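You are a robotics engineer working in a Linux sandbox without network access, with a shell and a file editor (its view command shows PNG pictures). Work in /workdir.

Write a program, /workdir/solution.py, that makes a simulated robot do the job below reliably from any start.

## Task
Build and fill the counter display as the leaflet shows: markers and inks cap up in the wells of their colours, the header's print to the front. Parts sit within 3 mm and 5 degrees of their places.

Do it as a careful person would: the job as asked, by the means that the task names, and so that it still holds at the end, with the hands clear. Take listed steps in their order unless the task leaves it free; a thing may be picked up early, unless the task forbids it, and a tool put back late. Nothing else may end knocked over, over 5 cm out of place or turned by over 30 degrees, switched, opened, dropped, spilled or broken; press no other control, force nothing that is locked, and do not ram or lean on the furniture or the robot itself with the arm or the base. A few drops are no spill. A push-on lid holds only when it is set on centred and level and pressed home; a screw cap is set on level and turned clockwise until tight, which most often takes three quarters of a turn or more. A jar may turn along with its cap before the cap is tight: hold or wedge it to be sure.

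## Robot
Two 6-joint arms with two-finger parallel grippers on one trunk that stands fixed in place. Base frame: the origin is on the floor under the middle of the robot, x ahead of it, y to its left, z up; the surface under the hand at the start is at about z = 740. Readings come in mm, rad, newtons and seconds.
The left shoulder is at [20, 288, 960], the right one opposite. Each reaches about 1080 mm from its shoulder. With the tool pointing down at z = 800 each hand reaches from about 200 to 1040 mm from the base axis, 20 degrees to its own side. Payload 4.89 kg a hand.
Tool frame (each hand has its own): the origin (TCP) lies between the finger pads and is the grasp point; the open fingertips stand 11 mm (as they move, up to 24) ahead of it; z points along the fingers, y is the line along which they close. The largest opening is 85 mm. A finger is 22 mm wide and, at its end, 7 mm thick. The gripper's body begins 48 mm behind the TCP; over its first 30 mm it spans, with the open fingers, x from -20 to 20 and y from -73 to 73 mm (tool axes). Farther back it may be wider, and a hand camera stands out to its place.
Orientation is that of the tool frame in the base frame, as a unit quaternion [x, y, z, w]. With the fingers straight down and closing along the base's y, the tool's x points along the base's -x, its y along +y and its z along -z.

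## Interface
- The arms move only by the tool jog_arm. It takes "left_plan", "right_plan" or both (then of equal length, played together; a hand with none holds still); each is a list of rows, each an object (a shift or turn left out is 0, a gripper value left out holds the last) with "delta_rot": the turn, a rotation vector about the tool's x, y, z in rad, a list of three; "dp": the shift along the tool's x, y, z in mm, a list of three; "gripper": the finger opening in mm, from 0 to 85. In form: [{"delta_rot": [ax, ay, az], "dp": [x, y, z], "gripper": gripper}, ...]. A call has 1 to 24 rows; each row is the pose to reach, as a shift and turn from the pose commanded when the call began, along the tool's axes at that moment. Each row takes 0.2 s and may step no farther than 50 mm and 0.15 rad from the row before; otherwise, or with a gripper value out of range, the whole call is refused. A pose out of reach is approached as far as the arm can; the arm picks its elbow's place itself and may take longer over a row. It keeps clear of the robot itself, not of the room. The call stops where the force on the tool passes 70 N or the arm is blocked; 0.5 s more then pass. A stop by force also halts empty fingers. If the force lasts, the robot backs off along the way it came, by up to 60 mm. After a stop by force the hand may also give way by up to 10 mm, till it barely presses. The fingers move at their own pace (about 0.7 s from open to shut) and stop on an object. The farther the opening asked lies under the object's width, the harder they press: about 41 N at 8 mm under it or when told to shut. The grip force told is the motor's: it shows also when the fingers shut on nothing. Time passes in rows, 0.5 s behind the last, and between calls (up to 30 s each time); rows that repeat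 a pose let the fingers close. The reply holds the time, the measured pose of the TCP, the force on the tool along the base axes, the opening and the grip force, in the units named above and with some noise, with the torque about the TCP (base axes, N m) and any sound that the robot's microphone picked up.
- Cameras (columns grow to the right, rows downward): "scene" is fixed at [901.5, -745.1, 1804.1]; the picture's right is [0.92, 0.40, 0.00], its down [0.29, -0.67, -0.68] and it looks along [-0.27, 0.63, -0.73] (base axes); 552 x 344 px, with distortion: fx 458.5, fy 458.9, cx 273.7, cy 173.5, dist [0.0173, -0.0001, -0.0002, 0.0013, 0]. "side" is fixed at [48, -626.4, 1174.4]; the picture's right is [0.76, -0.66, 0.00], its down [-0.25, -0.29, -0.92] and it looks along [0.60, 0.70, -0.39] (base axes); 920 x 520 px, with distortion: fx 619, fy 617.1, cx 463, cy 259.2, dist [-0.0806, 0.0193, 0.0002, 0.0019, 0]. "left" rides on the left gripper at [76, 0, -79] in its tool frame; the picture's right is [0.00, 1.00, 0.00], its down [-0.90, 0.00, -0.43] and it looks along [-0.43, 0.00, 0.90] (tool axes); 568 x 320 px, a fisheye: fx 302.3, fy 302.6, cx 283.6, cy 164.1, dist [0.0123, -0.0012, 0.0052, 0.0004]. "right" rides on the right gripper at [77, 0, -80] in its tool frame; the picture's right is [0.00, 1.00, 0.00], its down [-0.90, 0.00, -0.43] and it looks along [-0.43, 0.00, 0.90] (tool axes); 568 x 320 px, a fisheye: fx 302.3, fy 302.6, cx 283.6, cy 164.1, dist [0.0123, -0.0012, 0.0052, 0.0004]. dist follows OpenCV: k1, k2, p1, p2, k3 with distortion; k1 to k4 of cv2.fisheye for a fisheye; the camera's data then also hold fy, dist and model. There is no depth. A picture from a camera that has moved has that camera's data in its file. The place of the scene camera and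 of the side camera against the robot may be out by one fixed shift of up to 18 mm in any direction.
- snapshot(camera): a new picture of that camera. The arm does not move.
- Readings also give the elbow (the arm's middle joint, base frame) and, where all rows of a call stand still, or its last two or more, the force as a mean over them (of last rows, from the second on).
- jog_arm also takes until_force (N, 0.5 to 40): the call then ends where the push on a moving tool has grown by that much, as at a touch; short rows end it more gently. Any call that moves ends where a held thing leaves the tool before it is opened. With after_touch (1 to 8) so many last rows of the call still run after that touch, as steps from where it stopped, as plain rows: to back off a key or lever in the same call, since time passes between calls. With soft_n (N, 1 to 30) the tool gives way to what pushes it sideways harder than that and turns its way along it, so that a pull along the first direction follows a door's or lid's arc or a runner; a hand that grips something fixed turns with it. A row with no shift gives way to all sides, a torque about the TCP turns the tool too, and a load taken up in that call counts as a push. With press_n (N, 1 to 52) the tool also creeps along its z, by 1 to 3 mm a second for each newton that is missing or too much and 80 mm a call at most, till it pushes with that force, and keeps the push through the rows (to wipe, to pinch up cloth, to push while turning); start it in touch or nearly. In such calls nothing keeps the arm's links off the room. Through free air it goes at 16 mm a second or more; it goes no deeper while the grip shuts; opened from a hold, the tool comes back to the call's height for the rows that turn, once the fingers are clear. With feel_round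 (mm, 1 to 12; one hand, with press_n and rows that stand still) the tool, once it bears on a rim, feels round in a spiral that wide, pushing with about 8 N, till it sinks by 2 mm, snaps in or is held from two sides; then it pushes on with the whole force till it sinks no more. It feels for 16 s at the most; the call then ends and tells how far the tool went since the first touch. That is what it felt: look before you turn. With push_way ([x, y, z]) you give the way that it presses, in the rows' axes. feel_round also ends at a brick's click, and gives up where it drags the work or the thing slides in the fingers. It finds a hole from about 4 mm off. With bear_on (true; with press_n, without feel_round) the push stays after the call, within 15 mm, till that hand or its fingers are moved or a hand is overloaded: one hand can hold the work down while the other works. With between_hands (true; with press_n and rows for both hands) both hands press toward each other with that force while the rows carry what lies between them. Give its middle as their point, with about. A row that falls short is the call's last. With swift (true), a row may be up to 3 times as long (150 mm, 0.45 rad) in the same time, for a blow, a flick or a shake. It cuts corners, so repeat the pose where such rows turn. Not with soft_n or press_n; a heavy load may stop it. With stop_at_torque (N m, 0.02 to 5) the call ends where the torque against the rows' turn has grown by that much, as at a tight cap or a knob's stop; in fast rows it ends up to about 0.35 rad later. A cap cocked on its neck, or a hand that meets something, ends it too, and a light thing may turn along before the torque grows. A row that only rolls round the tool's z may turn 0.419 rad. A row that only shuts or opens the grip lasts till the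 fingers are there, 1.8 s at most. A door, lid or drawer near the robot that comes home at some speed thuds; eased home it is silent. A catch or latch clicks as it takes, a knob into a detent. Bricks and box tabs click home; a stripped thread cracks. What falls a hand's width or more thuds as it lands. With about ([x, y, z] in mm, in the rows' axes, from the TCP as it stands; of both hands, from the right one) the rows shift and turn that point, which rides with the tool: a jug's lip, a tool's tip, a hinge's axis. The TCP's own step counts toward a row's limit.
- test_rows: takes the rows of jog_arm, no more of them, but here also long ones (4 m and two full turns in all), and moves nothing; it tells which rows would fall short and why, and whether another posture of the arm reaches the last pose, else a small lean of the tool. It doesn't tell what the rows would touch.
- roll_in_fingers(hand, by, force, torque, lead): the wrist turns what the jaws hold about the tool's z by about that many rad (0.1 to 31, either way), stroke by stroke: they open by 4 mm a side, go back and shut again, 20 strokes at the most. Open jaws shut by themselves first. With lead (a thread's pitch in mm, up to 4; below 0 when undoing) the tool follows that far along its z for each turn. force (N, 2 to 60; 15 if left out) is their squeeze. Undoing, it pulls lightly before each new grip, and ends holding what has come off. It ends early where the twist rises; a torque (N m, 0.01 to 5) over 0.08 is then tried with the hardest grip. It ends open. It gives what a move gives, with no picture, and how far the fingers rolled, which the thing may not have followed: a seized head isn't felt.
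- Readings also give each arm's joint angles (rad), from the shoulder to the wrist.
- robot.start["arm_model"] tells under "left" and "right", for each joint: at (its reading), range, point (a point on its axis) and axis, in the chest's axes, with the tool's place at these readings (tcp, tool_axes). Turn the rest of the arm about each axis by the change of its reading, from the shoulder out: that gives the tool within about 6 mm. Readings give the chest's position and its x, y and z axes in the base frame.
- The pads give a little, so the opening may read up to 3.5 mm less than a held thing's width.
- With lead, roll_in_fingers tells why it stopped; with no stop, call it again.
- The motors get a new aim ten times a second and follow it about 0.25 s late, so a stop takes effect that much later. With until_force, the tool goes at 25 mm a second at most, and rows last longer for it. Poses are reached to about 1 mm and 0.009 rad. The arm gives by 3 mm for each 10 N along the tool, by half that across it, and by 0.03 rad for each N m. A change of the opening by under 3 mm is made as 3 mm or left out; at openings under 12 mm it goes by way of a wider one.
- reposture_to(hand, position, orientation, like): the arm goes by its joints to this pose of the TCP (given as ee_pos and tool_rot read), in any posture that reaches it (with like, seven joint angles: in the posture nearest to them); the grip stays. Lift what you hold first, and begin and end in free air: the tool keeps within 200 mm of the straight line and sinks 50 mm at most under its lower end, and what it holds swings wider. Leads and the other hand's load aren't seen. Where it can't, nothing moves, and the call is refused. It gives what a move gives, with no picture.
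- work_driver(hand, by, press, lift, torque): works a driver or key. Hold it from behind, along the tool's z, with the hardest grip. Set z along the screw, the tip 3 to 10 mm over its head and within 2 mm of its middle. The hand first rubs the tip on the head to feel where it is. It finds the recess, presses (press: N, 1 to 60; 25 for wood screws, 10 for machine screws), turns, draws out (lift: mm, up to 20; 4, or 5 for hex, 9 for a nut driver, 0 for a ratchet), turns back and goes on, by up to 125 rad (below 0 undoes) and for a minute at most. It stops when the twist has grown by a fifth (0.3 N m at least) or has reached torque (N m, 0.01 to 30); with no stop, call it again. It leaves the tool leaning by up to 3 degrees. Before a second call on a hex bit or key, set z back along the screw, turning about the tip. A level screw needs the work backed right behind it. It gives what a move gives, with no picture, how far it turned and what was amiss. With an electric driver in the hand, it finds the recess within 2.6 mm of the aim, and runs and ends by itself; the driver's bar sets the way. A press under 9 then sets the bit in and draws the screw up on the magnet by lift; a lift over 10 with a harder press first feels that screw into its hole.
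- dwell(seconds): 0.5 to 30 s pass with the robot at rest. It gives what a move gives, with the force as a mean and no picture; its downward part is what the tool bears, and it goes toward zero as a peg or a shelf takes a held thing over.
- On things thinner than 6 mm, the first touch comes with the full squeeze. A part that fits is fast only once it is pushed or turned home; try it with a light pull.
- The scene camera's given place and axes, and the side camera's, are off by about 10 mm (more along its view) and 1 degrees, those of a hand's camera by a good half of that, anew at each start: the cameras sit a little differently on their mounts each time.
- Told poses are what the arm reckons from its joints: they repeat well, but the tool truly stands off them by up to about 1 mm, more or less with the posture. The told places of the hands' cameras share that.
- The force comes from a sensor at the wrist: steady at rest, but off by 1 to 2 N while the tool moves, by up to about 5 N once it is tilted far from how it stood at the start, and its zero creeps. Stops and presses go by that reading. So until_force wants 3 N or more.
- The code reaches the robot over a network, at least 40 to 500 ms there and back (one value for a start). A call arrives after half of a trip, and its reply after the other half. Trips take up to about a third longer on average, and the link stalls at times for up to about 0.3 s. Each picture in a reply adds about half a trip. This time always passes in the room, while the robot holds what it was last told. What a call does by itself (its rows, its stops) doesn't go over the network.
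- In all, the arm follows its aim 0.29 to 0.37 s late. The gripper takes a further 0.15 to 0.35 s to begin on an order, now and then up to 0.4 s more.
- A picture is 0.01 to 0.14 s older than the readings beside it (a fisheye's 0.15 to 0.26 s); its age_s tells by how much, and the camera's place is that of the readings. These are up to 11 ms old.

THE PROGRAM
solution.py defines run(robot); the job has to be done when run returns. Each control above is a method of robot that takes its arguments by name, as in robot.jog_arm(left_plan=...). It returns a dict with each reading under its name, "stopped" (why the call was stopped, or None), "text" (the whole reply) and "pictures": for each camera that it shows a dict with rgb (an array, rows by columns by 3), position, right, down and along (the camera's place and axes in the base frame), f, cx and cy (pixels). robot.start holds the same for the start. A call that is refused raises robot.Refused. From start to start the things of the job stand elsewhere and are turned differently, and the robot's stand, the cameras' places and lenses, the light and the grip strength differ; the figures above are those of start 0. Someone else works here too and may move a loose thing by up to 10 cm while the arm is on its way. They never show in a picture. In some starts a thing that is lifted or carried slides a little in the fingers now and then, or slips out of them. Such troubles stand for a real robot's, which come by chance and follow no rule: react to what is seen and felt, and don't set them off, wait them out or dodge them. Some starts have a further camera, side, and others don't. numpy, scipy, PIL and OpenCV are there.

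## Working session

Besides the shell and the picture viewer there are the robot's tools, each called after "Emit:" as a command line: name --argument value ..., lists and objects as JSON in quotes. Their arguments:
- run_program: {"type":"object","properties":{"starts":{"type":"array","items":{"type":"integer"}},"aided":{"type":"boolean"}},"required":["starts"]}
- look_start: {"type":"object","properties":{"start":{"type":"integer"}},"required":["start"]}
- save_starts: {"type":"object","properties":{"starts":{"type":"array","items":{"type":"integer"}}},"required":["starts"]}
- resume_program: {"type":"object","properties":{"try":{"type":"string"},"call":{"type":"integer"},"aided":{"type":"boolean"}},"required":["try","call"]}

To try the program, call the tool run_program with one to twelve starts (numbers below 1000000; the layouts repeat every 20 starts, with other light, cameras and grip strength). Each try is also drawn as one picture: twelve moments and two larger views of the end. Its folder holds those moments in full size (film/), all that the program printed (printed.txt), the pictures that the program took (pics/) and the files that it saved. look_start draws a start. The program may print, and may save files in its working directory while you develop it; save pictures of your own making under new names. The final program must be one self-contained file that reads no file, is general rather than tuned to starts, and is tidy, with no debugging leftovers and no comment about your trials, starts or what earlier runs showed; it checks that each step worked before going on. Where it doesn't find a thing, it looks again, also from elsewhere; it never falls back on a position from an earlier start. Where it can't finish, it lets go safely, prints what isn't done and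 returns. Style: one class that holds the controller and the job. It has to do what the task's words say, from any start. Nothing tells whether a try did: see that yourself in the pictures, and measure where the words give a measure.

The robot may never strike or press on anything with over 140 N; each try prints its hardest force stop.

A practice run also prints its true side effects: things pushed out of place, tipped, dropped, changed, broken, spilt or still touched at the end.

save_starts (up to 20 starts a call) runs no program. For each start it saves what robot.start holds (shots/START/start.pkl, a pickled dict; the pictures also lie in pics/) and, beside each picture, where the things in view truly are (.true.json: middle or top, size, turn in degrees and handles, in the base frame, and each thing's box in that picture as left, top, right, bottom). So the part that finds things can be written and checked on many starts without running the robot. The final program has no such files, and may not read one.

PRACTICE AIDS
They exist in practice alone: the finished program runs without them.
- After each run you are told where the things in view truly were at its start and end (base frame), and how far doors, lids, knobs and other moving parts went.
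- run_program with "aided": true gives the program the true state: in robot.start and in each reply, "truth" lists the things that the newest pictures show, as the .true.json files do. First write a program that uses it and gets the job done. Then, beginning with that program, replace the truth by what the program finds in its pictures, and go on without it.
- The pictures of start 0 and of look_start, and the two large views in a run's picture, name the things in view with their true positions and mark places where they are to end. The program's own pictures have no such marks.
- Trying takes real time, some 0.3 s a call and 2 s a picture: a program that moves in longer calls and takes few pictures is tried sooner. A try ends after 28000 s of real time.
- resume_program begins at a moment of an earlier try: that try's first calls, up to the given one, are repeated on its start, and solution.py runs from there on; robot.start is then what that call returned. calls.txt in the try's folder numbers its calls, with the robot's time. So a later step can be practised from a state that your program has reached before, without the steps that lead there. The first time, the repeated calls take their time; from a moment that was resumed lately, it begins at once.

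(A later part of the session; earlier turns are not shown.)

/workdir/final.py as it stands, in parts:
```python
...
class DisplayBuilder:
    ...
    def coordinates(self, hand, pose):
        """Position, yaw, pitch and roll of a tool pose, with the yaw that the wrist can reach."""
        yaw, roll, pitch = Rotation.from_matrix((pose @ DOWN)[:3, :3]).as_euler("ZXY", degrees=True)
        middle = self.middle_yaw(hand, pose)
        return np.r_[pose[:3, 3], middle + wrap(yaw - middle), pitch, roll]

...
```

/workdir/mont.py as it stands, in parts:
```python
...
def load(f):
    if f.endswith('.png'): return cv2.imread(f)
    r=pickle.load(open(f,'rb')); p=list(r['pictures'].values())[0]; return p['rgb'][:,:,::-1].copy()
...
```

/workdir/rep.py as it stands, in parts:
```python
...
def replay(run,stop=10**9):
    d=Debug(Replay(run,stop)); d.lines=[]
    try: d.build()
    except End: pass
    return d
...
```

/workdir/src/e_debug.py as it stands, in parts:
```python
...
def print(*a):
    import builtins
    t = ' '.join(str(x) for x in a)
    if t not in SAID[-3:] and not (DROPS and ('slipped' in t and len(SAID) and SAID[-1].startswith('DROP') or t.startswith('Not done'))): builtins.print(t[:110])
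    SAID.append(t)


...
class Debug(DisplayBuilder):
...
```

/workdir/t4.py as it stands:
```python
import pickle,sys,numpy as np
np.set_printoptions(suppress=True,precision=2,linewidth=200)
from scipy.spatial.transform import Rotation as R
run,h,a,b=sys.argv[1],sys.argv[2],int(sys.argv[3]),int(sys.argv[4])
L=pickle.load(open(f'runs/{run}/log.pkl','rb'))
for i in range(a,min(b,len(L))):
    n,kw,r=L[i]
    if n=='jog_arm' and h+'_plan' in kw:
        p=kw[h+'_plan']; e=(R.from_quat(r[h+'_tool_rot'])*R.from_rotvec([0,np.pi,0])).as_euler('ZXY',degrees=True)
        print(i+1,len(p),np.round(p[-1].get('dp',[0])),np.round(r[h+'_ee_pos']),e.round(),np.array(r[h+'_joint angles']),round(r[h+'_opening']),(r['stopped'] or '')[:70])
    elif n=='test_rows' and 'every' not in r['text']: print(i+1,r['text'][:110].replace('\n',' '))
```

Emit:
run_program --starts '[1075,1076,1077,1078,1079,1080]' --aided true

```text
start 1075: the program ran to its end; ended at 895 s after 474 calls; force stops 0; side effects: none; picture: runs/031_start1075/film.png
truly, at the start (base frame, mm): white display base middle [500.0, 47.0, 752.0], turned 45.0 degrees; teal side cheek middle [570.0, 395.0, 783.0], turned -90.0 degrees; teal side cheek middle [570.0, 305.0, 783.0], turned -90.0 degrees; printed header board middle [618.0, 350.0, 844.0], turned -90.0 degrees; teal marker bridge middle [430.0, 355.0, 759.0], turned -90.0 degrees; black refill marker middle [613.0, -240.0, 811.0], turned -90.0 degrees; blue refill marker middle [558.0, -295.0, 811.0], turned -90.0 degrees; green refill marker middle [558.0, -185.0, 811.0], turned -90.0 degrees; orange refill marker middle [613.0, -295.0, 811.0], turned -90.0 degrees; red refill marker middle [613.0, -185.0, 811.0], turned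 -90.0 degrees; purple refill marker middle [558.0, -240.0, 811.0], turned -90.0 degrees; black ink refill middle [386.0, -315.0, 777.0], turned -112.0 degrees; blue ink refill middle [431.0, -204.0, 777.0], turned -112.0 degrees; red ink refill middle [409.0, -260.0, 777.0], turned -112.0 degrees; leaflet middle [804.0, 68.0, 873.0], turned -102.0 degrees; ink bottle tray middle [409.0, -260.0, 746.0], turned -112.0 degrees
truly, at the end (base frame, mm): white display base middle [499.0, 47.0, 752.0], turned 45.0 degrees; teal side cheek middle [504.0, 311.0, 743.0], turned -85.0 degrees; teal side cheek middle [572.0, 135.0, 785.0], turned 135.0 degrees; printed header board middle [618.0, 350.0, 844.0], turned -90.0 degrees; teal marker bridge middle [430.0, 355.0, 759.0], turned -90.0 degrees; black refill marker middle [613.0, -240.0, 811.0], turned -90.0 degrees; blue refill marker middle [558.0, -295.0, 811.0], turned -90.0 degrees; green refill marker middle [558.0, -185.0, 811.0], turned -90.0 degrees; orange refill marker middle [613.0, -295.0, 811.0], turned -90.0 degrees; red refill marker middle [613.0, -185.0, 811.0], turned -90.0 degrees; purple refill marker middle [558.0, -240.0, 811.0], turned -90.0 degrees; black ink refill middle [386.0, -315.0, 777.0], turned -112.0 degrees; blue ink refill middle [431.0, -204.0, 777.0], turned -112.0 degrees; red ink refill middle [409.0, -260.0, 777.0], turned -112.0 degrees
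DROP first cheek
first cheek: the right arm fell short (out of reach)
GAVE UP first cheek
DROP second cheek
second cheek tries 2 standup

start 1076: the program ran to its end; ended at 966 s after 554 calls; force stops 0; side effects: none; picture: runs/031_start1076/film.png
truly, at the start (base frame, mm): white display base middle [544.0, 8.0, 752.0], turned 75.0 degrees; teal side cheek middle [520.0, 345.0, 783.0], turned -90.0 degrees; teal side cheek middle [520.0, 255.0, 783.0], turned -90.0 degrees; printed header board middle [568.0, 300.0, 844.0], turned -90.0 degrees; teal marker bridge middle [380.0, 305.0, 759.0], turned -90.0 degrees; black refill marker middle [562.0, -290.0, 811.0], turned -90.0 degrees; blue refill marker middle [507.0, -345.0, 811.0], turned -90.0 degrees; green refill marker middle [507.0, -235.0, 811.0], turned -90.0 degrees; orange refill marker middle [562.0, -345.0, 811.0], turned -90.0 degrees; red refill marker middle [562.0, -235.0, 811.0], turned -90.0 degrees; purple refill marker middle [507.0, -290.0, 811.0], turned -90.0 degrees; black ink refill middle [356.0, -344.0, 777.0], turned -120.0 degrees; blue ink refill middle [416.0, -240.0, 777.0], turned -120.0 degrees; red ink refill middle [386.0, -292.0, 777.0], turned -120.0 degrees; leaflet middle [779.0, -42.0, 873.0], turned -94.0 degrees; ink bottle tray middle [386.0, -292.0, 746.0], turned -120.0 degrees
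truly, at the end (base frame, mm): white display base middle [544.0, 8.0, 752.0], turned 75.0 degrees; teal side cheek middle [563.0, 120.0, 785.0], turned -15.0 degrees; teal side cheek middle [505.0, -100.0, 785.0], turned 165.0 degrees; printed header board middle [568.0, 300.0, 844.0], turned -90.0 degrees; teal marker bridge middle [534.0, 11.0, 815.0], turned 75.0 degrees; black refill marker middle [562.0, -290.0, 811.0], turned -90.0 degrees; blue refill marker middle [507.0, -345.0, 811.0], turned -90.0 degrees; green refill marker middle [507.0, -235.0, 811.0], turned -90.0 degrees; orange refill marker middle [562.0, -345.0, 811.0], turned -90.0 degrees; red refill marker middle [562.0, -235.0, 811.0], turned -90.0 degrees; purple refill marker middle [507.0, -290.0, 811.0], turned -90.0 degrees; black ink refill middle [356.0, -344.0, 777.0], turned -120.0 degrees; blue ink refill middle [416.0, -240.0, 777.0], turned -120.0 degrees; red ink refill middle [386.0, -292.0, 777.0], turned -120.0 degrees; ink bottle tray middle [386.0, -292.0, 746.0], turned -120.0 degrees
DROP first cheek
first cheek tries 3 layout standup
DROP second cheek
second cheek: it is not where it was
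second cheek tries 3 layout layout layout standup
DROP bridge

start 1077: the program ran to its end; ended at 784 s after 443 calls; force stops 0; side effects: none; picture: runs/031_start1077/film.png
truly, at the start (base frame, mm): white display base middle [572.0, 41.0, 752.0], turned 115.0 degrees; teal side cheek middle [570.0, 395.0, 783.0], turned -90.0 degrees; teal side cheek middle [570.0, 305.0, 783.0], turned -90.0 degrees; printed header board middle [618.0, 350.0, 844.0], turned -90.0 degrees; teal marker bridge middle [430.0, 355.0, 759.0], turned -90.0 degrees; black refill marker middle [612.0, -240.0, 811.0], turned -90.0 degrees; blue refill marker middle [557.0, -295.0, 811.0], turned -90.0 degrees; green refill marker middle [557.0, -185.0, 811.0], turned -90.0 degrees; orange refill marker middle [612.0, -295.0, 811.0], turned -90.0 degrees; red refill marker middle [612.0, -185.0, 811.0], turned -90.0 degrees; purple refill marker middle [557.0, -240.0, 811.0], turned -90.0 degrees; black ink refill middle [448.0, -310.0, 777.0], turned -88.0 degrees; blue ink refill middle [444.0, -190.0, 777.0], turned -88.0 degrees; red ink refill middle [446.0, -250.0, 777.0], turned -88.0 degrees; ink bottle tray middle [446.0, -250.0, 746.0], turned -88.0 degrees; leaflet middle [829.0, -33.0, 873.0], turned -94.0 degrees
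truly, at the end (base frame, mm): white display base middle [572.0, 41.0, 752.0], turned 115.0 degrees; teal side cheek middle [515.0, 140.0, 785.0], turned -155.0 degrees; teal side cheek middle [611.0, -66.0, 785.0], turned -155.0 degrees; printed header board middle [621.0, 351.0, 844.0], turned -90.0 degrees; teal marker bridge middle [563.0, 36.0, 815.0], turned -65.0 degrees; black refill marker middle [612.0, -240.0, 811.0], turned -90.0 degrees; blue refill marker middle [557.0, -295.0, 811.0], turned -90.0 degrees; green refill marker middle [557.0, -185.0, 811.0], turned -90.0 degrees; orange refill marker middle [612.0, -295.0, 811.0], turned -90.0 degrees; red refill marker middle [612.0, -185.0, 811.0], turned -90.0 degrees; purple refill marker middle [557.0, -240.0, 811.0], turned -90.0 degrees; black ink refill middle [448.0, -310.0, 777.0], turned -88.0 degrees; blue ink refill middle [444.0, -190.0, 777.0], turned -88.0 degrees; red ink refill middle [446.0, -250.0, 777.0], turned -88.0 degrees; ink bottle tray middle [446.0, -250.0, 746.0], turned -88.0 degrees
DROP first cheek
first cheek tries 3 push4 layout standup
DROP second cheek
second cheek tries 2 standup
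DROP bridge

start 1078: the program ran to its end; ended at 1402 s after 1665 calls; force stops 0; side effects: none; picture: runs/031_start1078/film.png
truly, at the start (base frame, mm): white display base middle [452.0, 64.0, 752.0], turned -18.0 degrees; teal side cheek middle [470.0, 395.0, 783.0], turned -90.0 degrees; teal side cheek middle [470.0, 305.0, 783.0], turned -90.0 degrees; printed header board middle [518.0, 350.0, 844.0], turned -90.0 degrees; teal marker bridge middle [330.0, 355.0, 759.0], turned -90.0 degrees; black refill marker middle [512.0, -240.0, 811.0], turned -90.0 degrees; blue refill marker middle [457.0, -295.0, 811.0], turned -90.0 degrees; green refill marker middle [457.0, -185.0, 811.0], turned -90.0 degrees; orange refill marker middle [512.0, -295.0, 811.0], turned -90.0 degrees; red refill marker middle [512.0, -185.0, 811.0], turned -90.0 degrees; purple refill marker middle [457.0, -240.0, 811.0], turned -90.0 degrees; black ink refill middle [375.0, -221.0, 777.0], turned -64.0 degrees; blue ink refill middle [322.0, -113.0, 777.0], turned -64.0 degrees; red ink refill middle [348.0, -167.0, 777.0], turned -64.0 degrees; leaflet middle [732.0, -7.0, 873.0], turned -92.0 degrees; ink bottle tray middle [348.0, -167.0, 746.0], turned -64.0 degrees
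truly, at the end (base frame, mm): white display base middle [452.0, 63.0, 752.0], turned -17.0 degrees; teal side cheek middle [474.0, 505.0, 743.0], turned 36.0 degrees; teal side cheek middle [564.0, 39.0, 785.0], turned 73.0 degrees; printed header board middle [520.0, 351.0, 844.0], turned -90.0 degrees; teal marker bridge middle [330.0, 355.0, 759.0], turned -90.0 degrees; black refill marker middle [512.0, -240.0, 811.0], turned -90.0 degrees; blue refill marker middle [457.0, -295.0, 811.0], turned -90.0 degrees; green refill marker middle [457.0, -185.0, 811.0], turned -90.0 degrees; orange refill marker middle [512.0, -295.0, 811.0], turned -90.0 degrees; red refill marker middle [512.0, -185.0, 811.0], turned -90.0 degrees; purple refill marker middle [457.0, -240.0, 811.0], turned -90.0 degrees; black ink refill middle [375.0, -221.0, 777.0], turned -64.0 degrees; blue ink refill middle [322.0, -113.0, 777.0], turned -64.0 degrees; red ink refill middle [348.0, -167.0, 777.0], turned -64.0 degrees; ink bottle tray middle [348.0, -167.0, 746.0], turned -64.0 degrees
DROP first cheek
first cheek: there is no room to take hold of it
GAVE UP first cheek
DROP second cheek
second cheek: the fingers did not close on it
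second cheek tries 3 layout layout standup

start 1079: the program ran to its end; ended at 1062 s after 618 calls; force stops 0; side effects: none; picture: runs/031_start1079/film.png
truly, at the start (base frame, mm): white display base middle [378.0, -47.0, 752.0], turned 52.0 degrees; teal side cheek middle [470.0, 295.0, 783.0], turned -90.0 degrees; teal side cheek middle [470.0, 205.0, 783.0], turned -90.0 degrees; printed header board middle [518.0, 250.0, 844.0], turned -90.0 degrees; teal marker bridge middle [330.0, 255.0, 759.0], turned -90.0 degrees; black refill marker middle [513.0, -340.0, 811.0], turned -90.0 degrees; blue refill marker middle [458.0, -395.0, 811.0], turned -90.0 degrees; green refill marker middle [458.0, -285.0, 811.0], turned -90.0 degrees; orange refill marker middle [513.0, -395.0, 811.0], turned -90.0 degrees; red refill marker middle [513.0, -285.0, 811.0], turned -90.0 degrees; purple refill marker middle [458.0, -340.0, 811.0], turned -90.0 degrees; black ink refill middle [337.0, -429.0, 777.0], turned -104.0 degrees; blue ink refill middle [366.0, -313.0, 777.0], turned -104.0 degrees; red ink refill middle [352.0, -371.0, 777.0], turned -104.0 degrees; leaflet middle [704.0, -114.0, 873.0], turned -75.0 degrees; ink bottle tray middle [352.0, -371.0, 746.0], turned -104.0 degrees
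truly, at the end (base frame, mm): white display base middle [379.0, -46.0, 752.0], turned 52.0 degrees; teal side cheek middle [441.0, 50.0, 785.0], turned -38.0 degrees; teal side cheek middle [301.0, -131.0, 785.0], turned -38.0 degrees; printed header board middle [518.0, 250.0, 844.0], turned -90.0 degrees; teal marker bridge middle [371.0, -40.0, 815.0], turned 53.0 degrees; black refill marker middle [513.0, -340.0, 811.0], turned -90.0 degrees; blue refill marker middle [458.0, -395.0, 811.0], turned -90.0 degrees; green refill marker middle [458.0, -285.0, 811.0], turned -90.0 degrees; orange refill marker middle [513.0, -395.0, 811.0], turned -90.0 degrees; red refill marker middle [513.0, -285.0, 811.0], turned -90.0 degrees; purple refill marker middle [458.0, -340.0, 811.0], turned -90.0 degrees; black ink refill middle [337.0, -429.0, 777.0], turned -104.0 degrees; blue ink refill middle [366.0, -313.0, 777.0], turned -104.0 degrees; red ink refill middle [352.0, -371.0, 777.0], turned -104.0 degrees; ink bottle tray middle [352.0, -371.0, 746.0], turned -104.0 degrees
DROP first cheek
first cheek tries 3 layout standup
DROP second cheek
second cheek tries 5 layout standup layout standup
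DROP bridge

start 1080: the program ran to its end; ended at 1859 s after 906 calls; force stops 0; side effects: none; picture: runs/031_start1080/film.png
truly, at the start (base frame, mm): white display base middle [553.0, 16.0, 752.0], turned -50.0 degrees; teal side cheek middle [620.0, 395.0, 783.0], turned -90.0 degrees; teal side cheek middle [620.0, 305.0, 783.0], turned -90.0 degrees; printed header board middle [668.0, 350.0, 844.0], turned -90.0 degrees; teal marker bridge middle [480.0, 355.0, 759.0], turned -90.0 degrees; black refill marker middle [662.0, -240.0, 811.0], turned -90.0 degrees; blue refill marker middle [607.0, -295.0, 811.0], turned -90.0 degrees; green refill marker middle [607.0, -185.0, 811.0], turned -90.0 degrees; orange refill marker middle [662.0, -295.0, 811.0], turned -90.0 degrees; red refill marker middle [662.0, -185.0, 811.0], turned -90.0 degrees; purple refill marker middle [607.0, -240.0, 811.0], turned -90.0 degrees; black ink refill middle [445.0, -344.0, 777.0], turned -97.0 degrees; blue ink refill middle [459.0, -224.0, 777.0], turned -97.0 degrees; red ink refill middle [452.0, -284.0, 777.0], turned -97.0 degrees; leaflet middle [863.0, 157.0, 873.0], turned -101.0 degrees; ink bottle tray middle [452.0, -284.0, 746.0], turned -97.0 degrees
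truly, at the end (base frame, mm): white display base middle [552.0, 17.0, 752.0], turned -49.0 degrees; teal side cheek middle [634.0, -64.0, 785.0], turned -139.0 degrees; teal side cheek middle [486.0, 109.0, 785.0], turned -139.0 degrees; printed header board middle [668.0, 350.0, 844.0], turned -90.0 degrees; teal marker bridge middle [560.0, 23.0, 815.0], turned 131.0 degrees; black refill marker middle [662.0, -240.0, 811.0], turned -90.0 degrees; blue refill marker middle [607.0, -295.0, 811.0], turned -90.0 degrees; green refill marker middle [607.0, -185.0, 811.0], turned -90.0 degrees; orange refill marker middle [662.0, -295.0, 811.0], turned -90.0 degrees; red refill marker middle [662.0, -185.0, 811.0], turned -90.0 degrees; purple refill marker middle [607.0, -240.0, 811.0], turned -90.0 degrees; black ink refill middle [445.0, -344.0, 777.0], turned -97.0 degrees; blue ink refill middle [459.0, -224.0, 777.0], turned -97.0 degrees; red ink refill middle [452.0, -284.0, 777.0], turned -97.0 degrees; ink bottle tray middle [452.0, -284.0, 746.0], turned -97.0 degrees
DROP first cheek
first cheek tries 3 push3 layout standup
DROP second cheek
second cheek: it is not where it was
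second cheek: it does not go in
second cheek tries 16 layout standup slid6 slid5 feel-0 slid4 feel-0 feel-0 feel0 feel-0 feel-1 feel0 layout s
DROP bridge
bridge: the fingers did not close on it
```

```bash
cd /workdir; grep "INSTALL\|REARR\|plan_\|grasp\|CLEAR\|follow\|touch" runs/031_start1075/trace.txt | sed -n '/INSTALL first/,/INSTALL second/p' | cut -c1-130 | head -36; echo; grep "INSTALL\|REARR\|plan_\|grasp\|CLEAR\|follow\|touch" runs/031_start1078/trace.txt | sed -n '/INSTALL first/,/INSTALL second/p' | cut -c1-130 | head -20
```

```text
[86 96s] INSTALL first cheek
[88 96s]   grasp left [570. 396. 800.  -1. -10.   0.] 64 part [570. 396. 744.] [ 0. -0.  1.] flat True
[93 108s]    follow first cheek 1 1.0 30 err [ 0.2  1.3 -0.1] tilt 0.0/0
[97 121s]    follow first cheek 1 0.88 92 err [ 0.2  0.8 -0.3] tilt 0.0/0
[99 124s]    follow first cheek 1 0.98 116 err [ 0.1  0.8 -0.8] tilt 0.1/0
[110 141s] CLEAR
[123 152s] REARRANGE first cheek err [-0.2  1.4  0. ] tilt 90.0/90
[123 152s]   plan_stand_up left None
[127 183s]   plan_stand_up right [477. 310. 785.   5. -45.   0.]
[127 183s]   grasp right [498. 312. 764. 185.  45.   0.] 65 part [543. 316. 743.] [-1.   -0.09  0.  ] flat True
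[135 193s] CLEAR
[147 204s] REARRANGE first cheek err [0.  1.4 0. ] tilt 90.0/90
[147 204s]   plan_stand_up left None
[151 236s]   plan_stand_up right [477. 310. 785.   5. -45.   0.]
[151 236s]   grasp right [498. 312. 764. 185.  45.   0.] 65 part [543. 316. 743.] [-1.   -0.09  0.  ] flat True
[156 240s] CLEAR
[168 251s] REARRANGE first cheek err [-1.7  1.4  0. ] tilt 90.0/90
[168 251s]   plan_stand_up left None
[172 283s]   plan_stand_up right [475. 310. 785.   5. -45.   0.]
[172 283s]   grasp right [496. 312. 764. 185.  45.   0.] 65 part [541. 316. 743.] [-1.   -0.09  0.  ] flat True
[177 288s] CLEAR
[189 299s] REARRANGE first cheek err [0.4 1.2 0. ] tilt 90.0/90
[189 299s]   plan_stand_up left None
[193 328s]   plan_stand_up right [477. 310. 785.   5. -45.   0.]
[193 328s]   grasp right [498. 312. 764. 185.  45.   0.] 65 part [543. 316. 743.] [-1.   -0.09  0.  ] flat True
[198 332s] CLEAR
[210 344s] REARRANGE first cheek err [0.6 1.1 0. ] tilt 90.0/90
[210 344s]   plan_stand_up left None
[214 376s]   plan_stand_up right [477. 310. 785.   5. -45.   0.]
[214 376s]   grasp right [498. 312. 764. 185.  45.   0.] 65 part [543. 315. 743.] [-1.   -0.08  0.  ] flat True
[219 380s] CLEAR
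[231 391s] REARRANGE first cheek err [0.3 1.4 0. ] tilt 90.0/90
[231 391s]   plan_stand_up left None
[235 420s]   plan_stand_up right [477. 310. 785.   5. -45.   0.]
[235 420s]   grasp right [498. 312. 764. 185.  45.   0.] 65 part [543. 316. 743.] [-1.   -0.08  0.  ] flat True
[240 425s] CLEAR

[97 108s] INSTALL first cheek
[99 108s]   grasp left [470. 394. 800.   0. -10.  -0.] 64 part [470. 394. 744.] [0. 0. 1.] flat True
[104 118s]    follow first cheek 1 0.94 30 err [1.3 0.  0.3] tilt 0.0/0
[109 132s]    follow first cheek 1 0.87 87 err [1.  1.  0.2] tilt 0.0/0
[113 138s]    follow first cheek 1 0.89 102 err [1.2 1.  0.6] tilt 0.0/0
[124 155s] CLEAR
[137 168s] REARRANGE first cheek err [-0.9  1.1  0. ] tilt 90.0/90
[137 168s]   plan_stand_up left None
[139 196s]   plan_stand_up right None
[144 196s]   plan_lay_out left [438. 554. 764. -55.   0.   0.] 3
[144 196s]   grasp left [383. 211. 764. -34.   0.   0.] 65 part [438. 174. 743.] [-0.83  0.55  0.  ] flat True
[149 205s]    follow first cheek 1 0.96 65 err [ 0.1 -0.1 -0. ] tilt 90.0/90
[157 224s]    follow first cheek 1 0.83 120 err [ 0.6  0.  -0. ] tilt 90.0/90
[159 227s]    follow first cheek 1 0.82 103 err [ 2.7 -1.2 -0. ] tilt 90.0/90
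[168 250s]   notouch [0.1 0.4 3.7] [-1.3, -1.0, 10.2] 
[170 253s] CLEAR
[183 269s] REARRANGE first cheek err [ 0.7 -0.6  0. ] tilt 90.0/90
[185 269s]   plan_stand_up left [438. 555. 785. -55. -45.   0.]
[185 269s]   grasp left [450. 538. 764. 125.  45.   0.] 65 part [476. 501. 743.] [-0.58  0.82  0.  ] flat True
[191 304s]    follow first cheek 1 0.97 65 err [ 1.1 -0.8  0. ] tilt 90.0/90
```

```bash
cd /workdir; python t4.py 031_start1075 right 125 138 | cut -c1-190; python - <<'E'
import pickle
L=pickle.load(open('runs/031_start1075/log.pkl','rb'))
for i in range(124,136): print(i+1,L[i][0],{k:len(v) for k,v in L[i][1].items() if 'plan' in k},(L[i][2].get('text') or '')[:260].replace('\n',' '))
E
echo; grep "INSTALL\|REARR\|plan_\|grasp\|CLEAR\|follow\|touch" runs/031_start1078/trace.txt | sed -n '/INSTALL first/,/INSTALL second/p' | cut -c1-130 | sed -n 21,36p; python - <<'E'
import pickle,collections
L=pickle.load(open('runs/031_start1078/log.pkl','rb'))
print(collections.Counter((list(e[1])[0],e[2]['text'][:12]+'..'+e[2]['text'][-150:]) for e in L[225:330] if e[0]=='test_rows').most_common(4))
E
```

```text
128 1 [0] [ 379. -430. 1083.] [-0. -0. -0.] [-0.46 -0.5   0.    2.09  1.6   1.57 -0.46] 65 
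129 1 [0] [ 379. -430. 1083.] [-0. -0. -0.] [-0.46 -0.5   0.    2.09  1.6   1.57 -0.46] 65 
130 right hand would fall short: row 6, 7, 8, 9, 10, 11 (row 6: joint 3 at its end (1 is at the shoulder); short b
131 right hand would fall short: row 5, 6, 7, 8, 9, 10, 11 (row 5: joint 3 at its end (1 is at the shoulder); shor
132 right hand would fall short: row 2, 3, 4, 5, 6, 7, 8, 9, 10, 11 (row 2: joint 3 at its end (1 is at the should
133 right hand would fall short: row 1, 2, 3, 4, 5, 6, 7, 8, 9, 10, 11 (row 1: joint 3 at its end (1 is at the sho
134 12 [  -1.   -1. -300.] [ 380. -431. 1384.] [-0. -0. -0.] [-0.47 -0.26  0.    1.12  0.87  1.57 -0.47] 65 
135 21 [-81. 512.  -1.] [ 438.  -65. 1382.] [91. -0. 22.] [ 0.64  0.59  0.    0.04  0.41  1.89 -0.92] 65 
137 16 [337.  67. 136.] [ 380. -430. 1381.] [-0.  0.  0.] [-0.47 -0.26  0.    1.13  0.87  1.57 -0.46] 65 
125 jog_arm {'left_plan': 8} 
126 test_rows {'right_plan': 6} every row is in reach
127 test_rows {'right_plan': 5} every row is in reach
128 jog_arm {'right_plan': 1} 
129 jog_arm {'right_plan': 1} 
130 test_rows {'right_plan': 11} right hand would fall short: row 6, 7, 8, 9, 10, 11 (row 6: joint 3 at its end (1 is at the shoulder); short by 8.0 mm and 0.035 rad; no clear posture reaches the last pose from here; it does with the tool turned by [0.297, -0.349, 0.262] rad about the base ax
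131 test_rows {'right_plan': 11} right hand would fall short: row 5, 6, 7, 8, 9, 10, 11 (row 5: joint 3 at its end (1 is at the shoulder); short by 66.0 mm and 0.297 rad; no clear posture reaches the last pose from here)
132 test_rows {'right_plan': 11} right hand would fall short: row 2, 3, 4, 5, 6, 7, 8, 9, 10, 11 (row 2: joint 3 at its end (1 is at the shoulder); short by 24.0 mm and 0.105 rad; no clear posture reaches the last pose from here)
133 test_rows {'right_plan': 11} right hand would fall short: row 1, 2, 3, 4, 5, 6, 7, 8, 9, 10, 11 (row 1: joint 3 at its end (1 is at the shoulder); short by 50.0 mm and 0.0 rad; no clear posture reaches the last pose from here)
134 jog_arm {'right_plan': 12} 
135 jog_arm {'right_plan': 21} 
136 test_rows {'right_plan': 6} every row is in reach

[197 321s]    follow first cheek 1 0.99 139 err [-0.1  1.1 -0. ] tilt 90.0/90
[201 327s]    follow first cheek 1 0.95 167 err [-0.3  1.4 -0.1] tilt 90.0/90
[215 356s]   touch [-0.3  0.5  5.1] [0.8, -0.4, 0.0] 
[217 358s] CLEAR
[230 374s] REARRANGE first cheek err [-0.3  0.7  0. ] tilt 90.0/90
[230 374s]   plan_stand_up left None
[232 404s]   plan_stand_up right None
[259 404s]   plan_lay_out left None 10
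[352 404s]   plan_lay_out right None 2
[352 404s] CLEAR
[362 440s] REARRANGE first cheek err [-0.4  0.8  0. ] tilt 90.0/90
[362 440s]   plan_stand_up left None
[364 468s]   plan_stand_up right None
[391 468s]   plan_lay_out left None 10
[484 468s]   plan_lay_out right None 3
[484 468s] CLEAR
[(('left_plan', 'every row is..every row is in reach'), 5), (('right_plan', 'right hand w.. short: row 5, 6 (row 5: joint 3 at its end (1 is at the shoulder); short by 165.0 mm and 0.157 rad; no clear posture reaches the last pose from here)'), 3), (('right_plan', 'right hand w.. short: row 5, 6 (row 5: joint 3 at its end (1 is at the shoulder); short by 170.0 mm and 0.175 rad; no clear posture reaches the last pose from here)'), 3), (('right_plan', 'right hand w.. short: row 5, 6 (row 5: joint 3 at its end (1 is at the shoulder); short by 175.0 mm and 0.175 rad; no clear posture reaches the last pose from here)'), 3)]
```

```bash
cd /workdir; cat > t9.py <<'E'
from rep import *
import collections
stat=collections.Counter()
oh=Debug.has_room
def hr(s,hand,part,poses,opening,margin):
    n=len(s.robot.log); r=oh(s,hand,part,poses,opening,margin); k=len(s.robot.log)-n
    if n>231 and hand=='left':
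        stat[(margin,k)]+=1
        if k and stat[(margin,k)]<4: print(margin,k,[s.coordinates(hand,p).round().tolist() for p in poses],s.robot.L[len(s.robot.log)-1][2]['text'][:120])
    return r
Debug.has_room=hr
ob=Debug.best_pick
def bp(s,hand,part):
    r=ob(s,hand,part); print('pick',len(s.robot.log),hand,r and (s.coordinates(hand,r.pose).round(),r.opening,r.cost)); return r
Debug.best_pick=bp
d=replay('031_start1078',262); print(stat)
E
python t9.py | cut -c1-260
```

```text
DROP first cheek
pick 141 left (array([383., 211., 764., -34.,   0.,   0.]), np.float64(65.00000000000006), np.float64(6.2715933465712235))
pick 234 left (array([474., 506., 764., -54.,   0.,   0.]), np.float64(65.00000000000011), np.float64(5.499661147419333))
35 1 [[485.0, -455.0, 764.0, -146.0, 0.0, 0.0], [480.0, -459.0, 764.0, -146.0, 45.0, 0.0], [462.0, -470.0, 785.0, 34.0, -45.0, 0.0]] left hand would fall short: row 4, 5 (row 4: joint 3 at its end (1 is at the shoulder); short by 121.0 mm and 0.332 rad;
18 1 [[335.0, -335.0, 764.0, -151.0, 0.0, 0.0], [330.0, -338.0, 764.0, -151.0, 45.0, 0.0], [311.0, -349.0, 785.0, 29.0, -45.0, 0.0]] left hand would fall short: row 4, 5 (row 4: the arm would meet the other arm; short by 15.0 mm and 0.052 rad; another p
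18 1 [[305.0, -335.0, 764.0, -152.0, 0.0, 0.0], [299.0, -338.0, 764.0, -152.0, 45.0, 0.0], [281.0, -348.0, 785.0, 28.0, -45.0, 0.0]] left hand would fall short: row 4, 5 (row 4: the arm would meet the other arm; short by 28.0 mm and 0.105 rad; another p
18 1 [[335.0, -365.0, 764.0, -152.0, 0.0, 0.0], [329.0, -368.0, 764.0, -152.0, 45.0, 0.0], [311.0, -378.0, 785.0, 28.0, -45.0, 0.0]] left hand would fall short: row 4, 5 (row 4: the arm would meet the other arm; short by 45.0 mm and 0.14 rad; another po
replay ends at 262 test_rows
Counter({(18, 0): 124, (35, 0): 97, (18, 1): 24, (35, 1): 1})
```

```bash
cd /workdir; ls; cat mk.sh; wc -l src/*.py; cat src/a_head.py
```

```text
aided1.py
blk.py
cal.py
calls.py
casetest.py
check.py
ct.txt
d1.txt
d2.txt
dev.py
dry.py
e1.py
e2.py
e3.py
e4.py
e5.py
e6.py
e7.py
e8.py
ed.py
endoff.py
ev.py
exp_feel.py
exp_h.py
explore_base.py
final.py
fitlib.py
hc
he2_b.npy
he2_rb.npy
he_b.npy
he_rb.npy
hl.py
hs.py
hsv.py
inittest.py
lm.py
m.png
m2.png
meas.py
mk.sh
mkcases.py
mont.py
o1.txt
o2.txt
off.py
old_match.txt
ov.py
pics
plantest.py
pm.py
pmm.py
probes.py
rep.py
runs
sb.py
sh_h.txt
sh_i.txt
sh_k.txt
sh_m.txt
shape.py
shots
slips.py
snap.log
snapfit.py
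solution.py
src
src_bak1
src_bak2
src_bak_024
src_bak_027
src_bak_028
start0
summ.py
t1.py
t2.py
t3.py
t4.py
t5.py
t6.py
t7.py
t8.py
t9.py
tb.py
tc.py
tc2.pkl
tc2.py
tf.py
tl.py
track.py
vis.py
#!/bin/sh
cd /workdir
cat src/a_head.py src/b_vision.py src/c_motion.py src/d_job.py > final.py
cat final.py src/e_debug.py > dev.py
if [ "$1" = final ]; then cp final.py solution.py; else cp dev.py solution.py; fi
python -m pyflakes final.py 2>/dev/null; python -c "import dev"
  281 src/a_head.py
  419 src/b_vision.py
  156 src/c_motion.py
  616 src/d_job.py
  156 src/e_debug.py
 1628 total
"""Builds and fills the marker counter display.

The leaflet's order is: two cheeks, the bridge, six markers, three inks, the header.
Every part has a small solid model. Parts are found by their colours in the hand cameras'
pictures, and their poses are then fitted to the edges seen there. A held part and the base
are fitted in the same picture before the part is lowered until it touches.
Lengths are in mm and angles in degrees, but for rotation vectors.
"""
from itertools import product, repeat
from types import SimpleNamespace as Record

import cv2
import numpy as np
from scipy.optimize import least_squares
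from scipy.spatial import ConvexHull
from scipy.spatial.transform import Rotation

SIDE = dict(left=1, right=-1)
OTHER = dict(left="right", right="left")
UP = np.array([0.0, 0.0, 1.0])
DOWN = np.diag([-1.0, 1.0, -1.0, 1.0])
TABLE_Z = 740.0
SAFE_Z = TABLE_Z + 300

# The display, in the frame of its base; its front is toward -y.
BASE_TOP = 24.0
WELL_FLOOR = 6.0
BRIDGE_SEAT = 72.0
MARKER_WELLS = dict(black=-85, blue=-51, green=-17, orange=17, red=51, purple=85)
INK_WELLS = dict(black=-60, blue=0, red=60)

# Sideways shifts with which a part is tried in an opening.
OFFSETS = ((0, 0, 0), (1.7, 0, 0), (-1.7, 0, 0), (0, 1.7, 0), (0, -1.7, 0), (3.2, 0, 0), (-3.2, 0, 0))

# Weights of red, green, blue and of the least of them, whose sum is higher inside a thing of that colour.
CONTRAST = dict(
    white=(0, 0, 0, 1), black=(-0.34, -0.33, -0.33, 0), teal=(-1, 0.5, 0.5, 0),
    red=(1, -0.5, -0.5, 0), green=(-0.5, 1, -0.5, 0), blue=(-0.8, -0.2, 1, 0),
    orange=(0.8, 0.2, -1, 0), purple=(0.4, -1, 0.6, 0))
# Middle and half width of each colour's hue.
HUES = dict(teal=(187, 13), red=(1, 12), green=(138, 16), blue=(214, 14),
            orange=(27, 10), purple=(279, 24))


# ---------------------------------------------------------------- poses

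def frame(position=(0, 0, 0), yaw=0.0, pitch=0.0, roll=0.0):
    """The 4 x 4 pose at a position, turned about z, then x (roll), then y (pitch)."""
    pose = np.eye(4)
    pose[:3, :3] = Rotation.from_euler("ZXY", [yaw, roll, pitch], degrees=True).as_matrix()
    pose[:3, 3] = position
    return pose


def twist(step):
    """The pose given by a shift and a rotation vector (rad)."""
    pose = np.eye(4)
    pose[:3, :3] = Rotation.from_rotvec(step[3:]).as_matrix()
    pose[:3, 3] = step[:3]
    return pose


def untwist(pose):
    return np.r_[pose[:3, 3], Rotation.from_matrix(pose[:3, :3]).as_rotvec()]


def inverse(pose):
    back = np.eye(4)
    back[:3, :3] = pose[:3, :3].T
    back[:3, 3] = -pose[:3, :3].T @ pose[:3, 3]
    return back


def apply(pose, points):
    return np.asarray(points, float) @ pose[:3, :3].T + pose[:3, 3]


def raised(pose, rise):
    pose = pose.copy()
    pose[2, 3] += rise
    return pose


def at_height(pose, height):
    return raised(pose, height - pose[2, 3])


def unit(vectors):
    return vectors / (np.linalg.norm(vectors, axis=-1, keepdims=True) + 1e-12)


def angle(a, b):
    return np.degrees(np.arccos(np.clip(unit(a) @ unit(b), -1, 1)))


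def wrap(degrees):
    return (degrees + 180) % 360 - 180


def yaw_of(pose, axis=0):
    """The direction of one of a pose's axes, as seen from above."""
    return np.degrees(np.arctan2(pose[1, axis], pose[0, axis]))


def spun(part, pose, direction):
    """A round part's pose, turned about its axis until its y lies along a direction."""
    x, y = direction @ pose[:3, :2]
    return pose @ frame(yaw=np.degrees(np.arctan2(-x, y))) if part.round else pose


def girth(part, pose, heading):
    """How wide a part in some pose is, level and square to a heading."""
    return np.ptp(apply(pose, part.skin) @ frame(yaw=heading)[:3, 1])


def spread(shift, turn):
    """Standard deviations of a pose: three shifts and three turns."""
    return np.r_[shift, np.radians(turn)]


# ---------------------------------------------------------------- models

def outline(half_x, half_y=None):
    """Corners of a rectangle, or of a circle if only a radius is given."""
    if half_y is None:
        turns = np.linspace(0, 2 * np.pi, 24, endpoint=False)
        return 1.006 * half_x * np.c_[np.cos(turns), np.sin(turns)]
    return np.array([(1, 1), (-1, 1), (-1, -1), (1, -1)]) * [half_x, half_y]


def solid(colour, *sections, at=(0, 0)):
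    """A convex solid through level sections (z, radius) or (z, half x, half y)."""
    return hull_of(colour, np.vstack([np.c_[outline(*size) + at, np.full(len(outline(*size)), z)]
                                      for z, *size in sections]))


def hull_of(colour, corners):
    hull = ConvexHull(corners)
    middle = (corners.min(0) + corners.max(0)) / 2
    return Record(colour=colour, corners=corners, facets=corners[hull.simplices], middle=middle,
                  planes=np.unique(hull.equations.round(5), axis=0),
                  radius=np.linalg.norm(corners - middle, axis=1).max())


def mark(colour, place, *size, hole=False):
    """A printed patch of a colour, or a hole in that colour, on the face z = 0 of place."""
    flat = outline(*size)
    return Record(colour=colour, hole=hole, facing=place[:3, 2],
                  corners=apply(place, np.c_[flat, np.zeros(len(flat))]))


def distance(piece, points):
    """How far points lie outside a solid (a lower bound); below zero inside it."""
    return (points @ piece.planes[:, :3].T + piece.planes[:, 3]).max(-1)


def skin(solids):
    """The corners of solids, and points some 8 mm apart along their edges."""
    facets = np.vstack([piece.facets for piece in solids])
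    points = np.linspace(facets, np.roll(facets, 1, axis=1), 24).reshape(-1, 3)
    sparse = points[np.unique(points // 8, axis=0, return_index=True)[1]]
    return np.vstack([sparse] + [piece.corners for piece in solids])


def probes(solids, colour):
    """Points inside the solids of a colour, in a shell around all solids, and inside the other solids."""
    corners = np.vstack([piece.corners for piece in solids])
    cloud = np.random.default_rng(0).uniform(corners.min(0) - 9, corners.max(0) + 9, (4000, 3))
    gaps = np.array([distance(piece, cloud) for piece in solids])
    inside = gaps[[piece.colour == colour for piece in solids]].min(0)
    return cloud[inside < -1][:64], cloud[abs(gaps.min(0) - 7) < 2][:64], cloud[(gaps.min(0) < -1) & (inside > 1)][:16]


def hand_model(opening):
    """The gripper's body, the wrist, the camera and then the fingers, in the tool frame."""
    tip = 24 - 13 * (opening / 85) ** 2.5
    solids = [solid(None, (-78, 20, 48), (-48, 20, 48)),
              solid(None, (-142, 44), (-78, 44)),
              solid(None, (-290, 60), (-142, 52)),
              solid(None, (-115, 28, 24), (-70, 28, 24), at=(70, 0))]
    pad = [(11.5, y, tip + z) for y, z in ((0, 0), (7.5, 0), (0, -38), (11, -38))]
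    link = [(12, 0, tip - 36), (12, 13, tip - 36), (20, 31, tip - 47), (20, 31, -66), (20, 0, -66)]
    for side, profile in product((-1, 1), (pad, link)):
        solids.append(hull_of(None, np.array([(x * k, side * (opening / 2 + y), z)
                                              for (x, y, z), k in product(profile, (-1, 1))])))
    return solids


def base_model():
    marks = [mark("white", frame((0, 0, BASE_TOP)), 130, 70)]
    marks += [mark(c, frame((x, 10, BASE_TOP)), 14.4) for c, x in MARKER_WELLS.items()]
    marks += [mark(c, frame((x, -40, BASE_TOP)), 20.4) for c, x in INK_WELLS.items()]
    marks += [mark("white", frame((x, 10, BASE_TOP)), 3.25, 25.3, hole=True) for x in (-114, 114)]
    marks += [mark("white", frame((0, 56, BASE_TOP)), 80.4, 2.3, hole=True)]
    return Record(solids=[solid("white", (0, 130, 70), (BASE_TOP, 130, 70))], marks=marks,
                  pose=None, hidden=0)


def part_model(name, colour, solids, goal, marks=(), coloured=None, **facts):
    """A part, with its origin in the middle of its foot and its goal in the base's frame.

    hand: the hand on whose side it is laid out; rest: its foot's height over the table there;
    holder: half sizes and height of what it stands in; lying: its poses when it has fallen over;
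    spins: the turns about its z that leave it the same; rims: its heights over its seat where it
    enters an opening; grip: height, yaws and favoured pitch of the tool on it; width, opening: of
    that grip.
    """
    return Record(name=name, colour=colour, solids=solids, marks=marks, goal=goal, skin=skin(solids),
                  coloured=coloured or solids, probes=probes(coloured or solids, colour),
                  axis=int(np.ptp(skin(solids), axis=0).argmax()), round=len(facts["spins"]) > 2,
                  pose=None, seen=None, home=None, hidden=0, flat=True, placed=False, **facts)


def cheek_model(name, x):
    solids = [solid("teal", (0, 23.8, 1.8), (3, 25, 3), (66, 25, 3)),
              solid("teal", (66, 14, 3), (73.6, 14, 3), (78, 12, 1.5))]
    return part_model(name, "teal", solids, frame((x, 10, WELL_FLOOR), 90), kind="cheek",
                      hand="left", rest=4, holder=(52, 22, 22),
                      lying=[frame((0, 0, 3), 90, roll=90), frame((0, 0, 25), pitch=90)],
                      spins=(0, 180), rims=(18,), grip=(56, (90,), -10), width=50, opening=64)


def bridge_model():
    marks = [mark("teal", frame((x, 0, 6)), 10, hole=True) for x in MARKER_WELLS.values()]
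    marks += [mark("teal", frame((x, 0, 6)), 3.7, 14.7, hole=True) for x in (-114, 114)]
    solids = [solid("teal", (0, 128, 24), (6, 128, 24))]
    return part_model("bridge", "teal", solids, frame((0, 10, BRIDGE_SEAT)), marks, kind="bridge",
                      hand="left", rest=16, holder=(90, 30, 14), lying=[],
                      spins=(0, 180), rims=(12,), grip=(12, (0,), 0), width=48, opening=64)


def marker_model(colour, x):
    solids = [solid(colour, (0, 8.1), (3, 9.1), (91.3, 9.1)),
              solid("white", (91.3, 9.1), (97.3, 9.1)),
              solid(colour, (97.3, 9.3), (130, 8.7), (134.7, 7.4))]
    return part_model(f"{colour} marker", colour, solids, frame((x, 10, WELL_FLOOR)), kind="marker",
                      hand="right", rest=4, holder=(35, 35, 36), lying=[frame((0, 0, 9.2), pitch=90)],
                      spins=range(0, 360, 15), rims=(18, 72), grip=(116, (0,), 0), width=18.6, opening=34)


def ink_model(colour, x):
    solids = [solid(colour, (0, 14.2), (3, 15), (20.4, 15)),
              solid("white", (20.4, 15.2), (42.3, 15.2)),
              solid(colour, (42.3, 15), (45.4, 15), (52.4, 8.9)),
              solid(colour, (52.4, 8.9), (66, 8.9))]
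    return part_model(f"{colour} ink", colour, solids, frame((x, -40, WELL_FLOOR)), kind="ink",
                      hand="right", rest=4, holder=(40, 40, 12), lying=[frame((0, 0, 15), pitch=90)],
                      spins=range(0, 360, 5), rims=(18,), grip=(52, (0,), -15), width=30, opening=46)


def header_model():
    marks = [mark("teal", frame((0, -2, 174.5), roll=90), 85.2, 19.9)]
    marks += [mark(colour, frame(((i - 2.5) * 31.5, -2, 144.6), roll=90), 15.75, 6.6)
              for i, colour in enumerate(MARKER_WELLS)]
    solids = [solid("white", (0, 78, 1), (3, 80, 2), (18, 80, 2)),
              solid("white", (18, 100, 2), (167.5, 100, 2), (194.5, 91.6, 2), (200, 84.4, 2))]
    banner = [solid("teal", (154.6, 85, 2), (194.4, 85, 2))]
    return part_model("header", "teal", solids, frame((0, 56, WELL_FLOOR)), marks, banner, kind="header",
                      hand="left", rest=4, holder=(95, 27, 22), lying=[],
                      spins=(0,), rims=(18,), grip=(182, (0, 180), 0), width=4, opening=34)


class DisplayBuilder:
    """Sees, plans and moves. A step that goes wrong raises RuntimeError and is tried again."""

    def __init__(self, robot):
        self.robot = robot
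        self.state = robot.start
        self.base = base_model()
        self.parts = [cheek_model("first cheek", -114), cheek_model("second cheek", 114), bridge_model(),
                      *(marker_model(*well) for well in MARKER_WELLS.items()),
                      *(ink_model(*well) for well in INK_WELLS.items()), header_model()]
        self.camera = {hand: inverse(self.tool(hand)) @ self.told_pose(robot.start["pictures"][hand])
                       for hand in SIDE}
        self.mount = {hand: np.eye(4) for hand in SIDE}
        self.tint = {}
        self.wide_views = []
        self.shunned = []
        self.leaflet = None
        self.load = None
```

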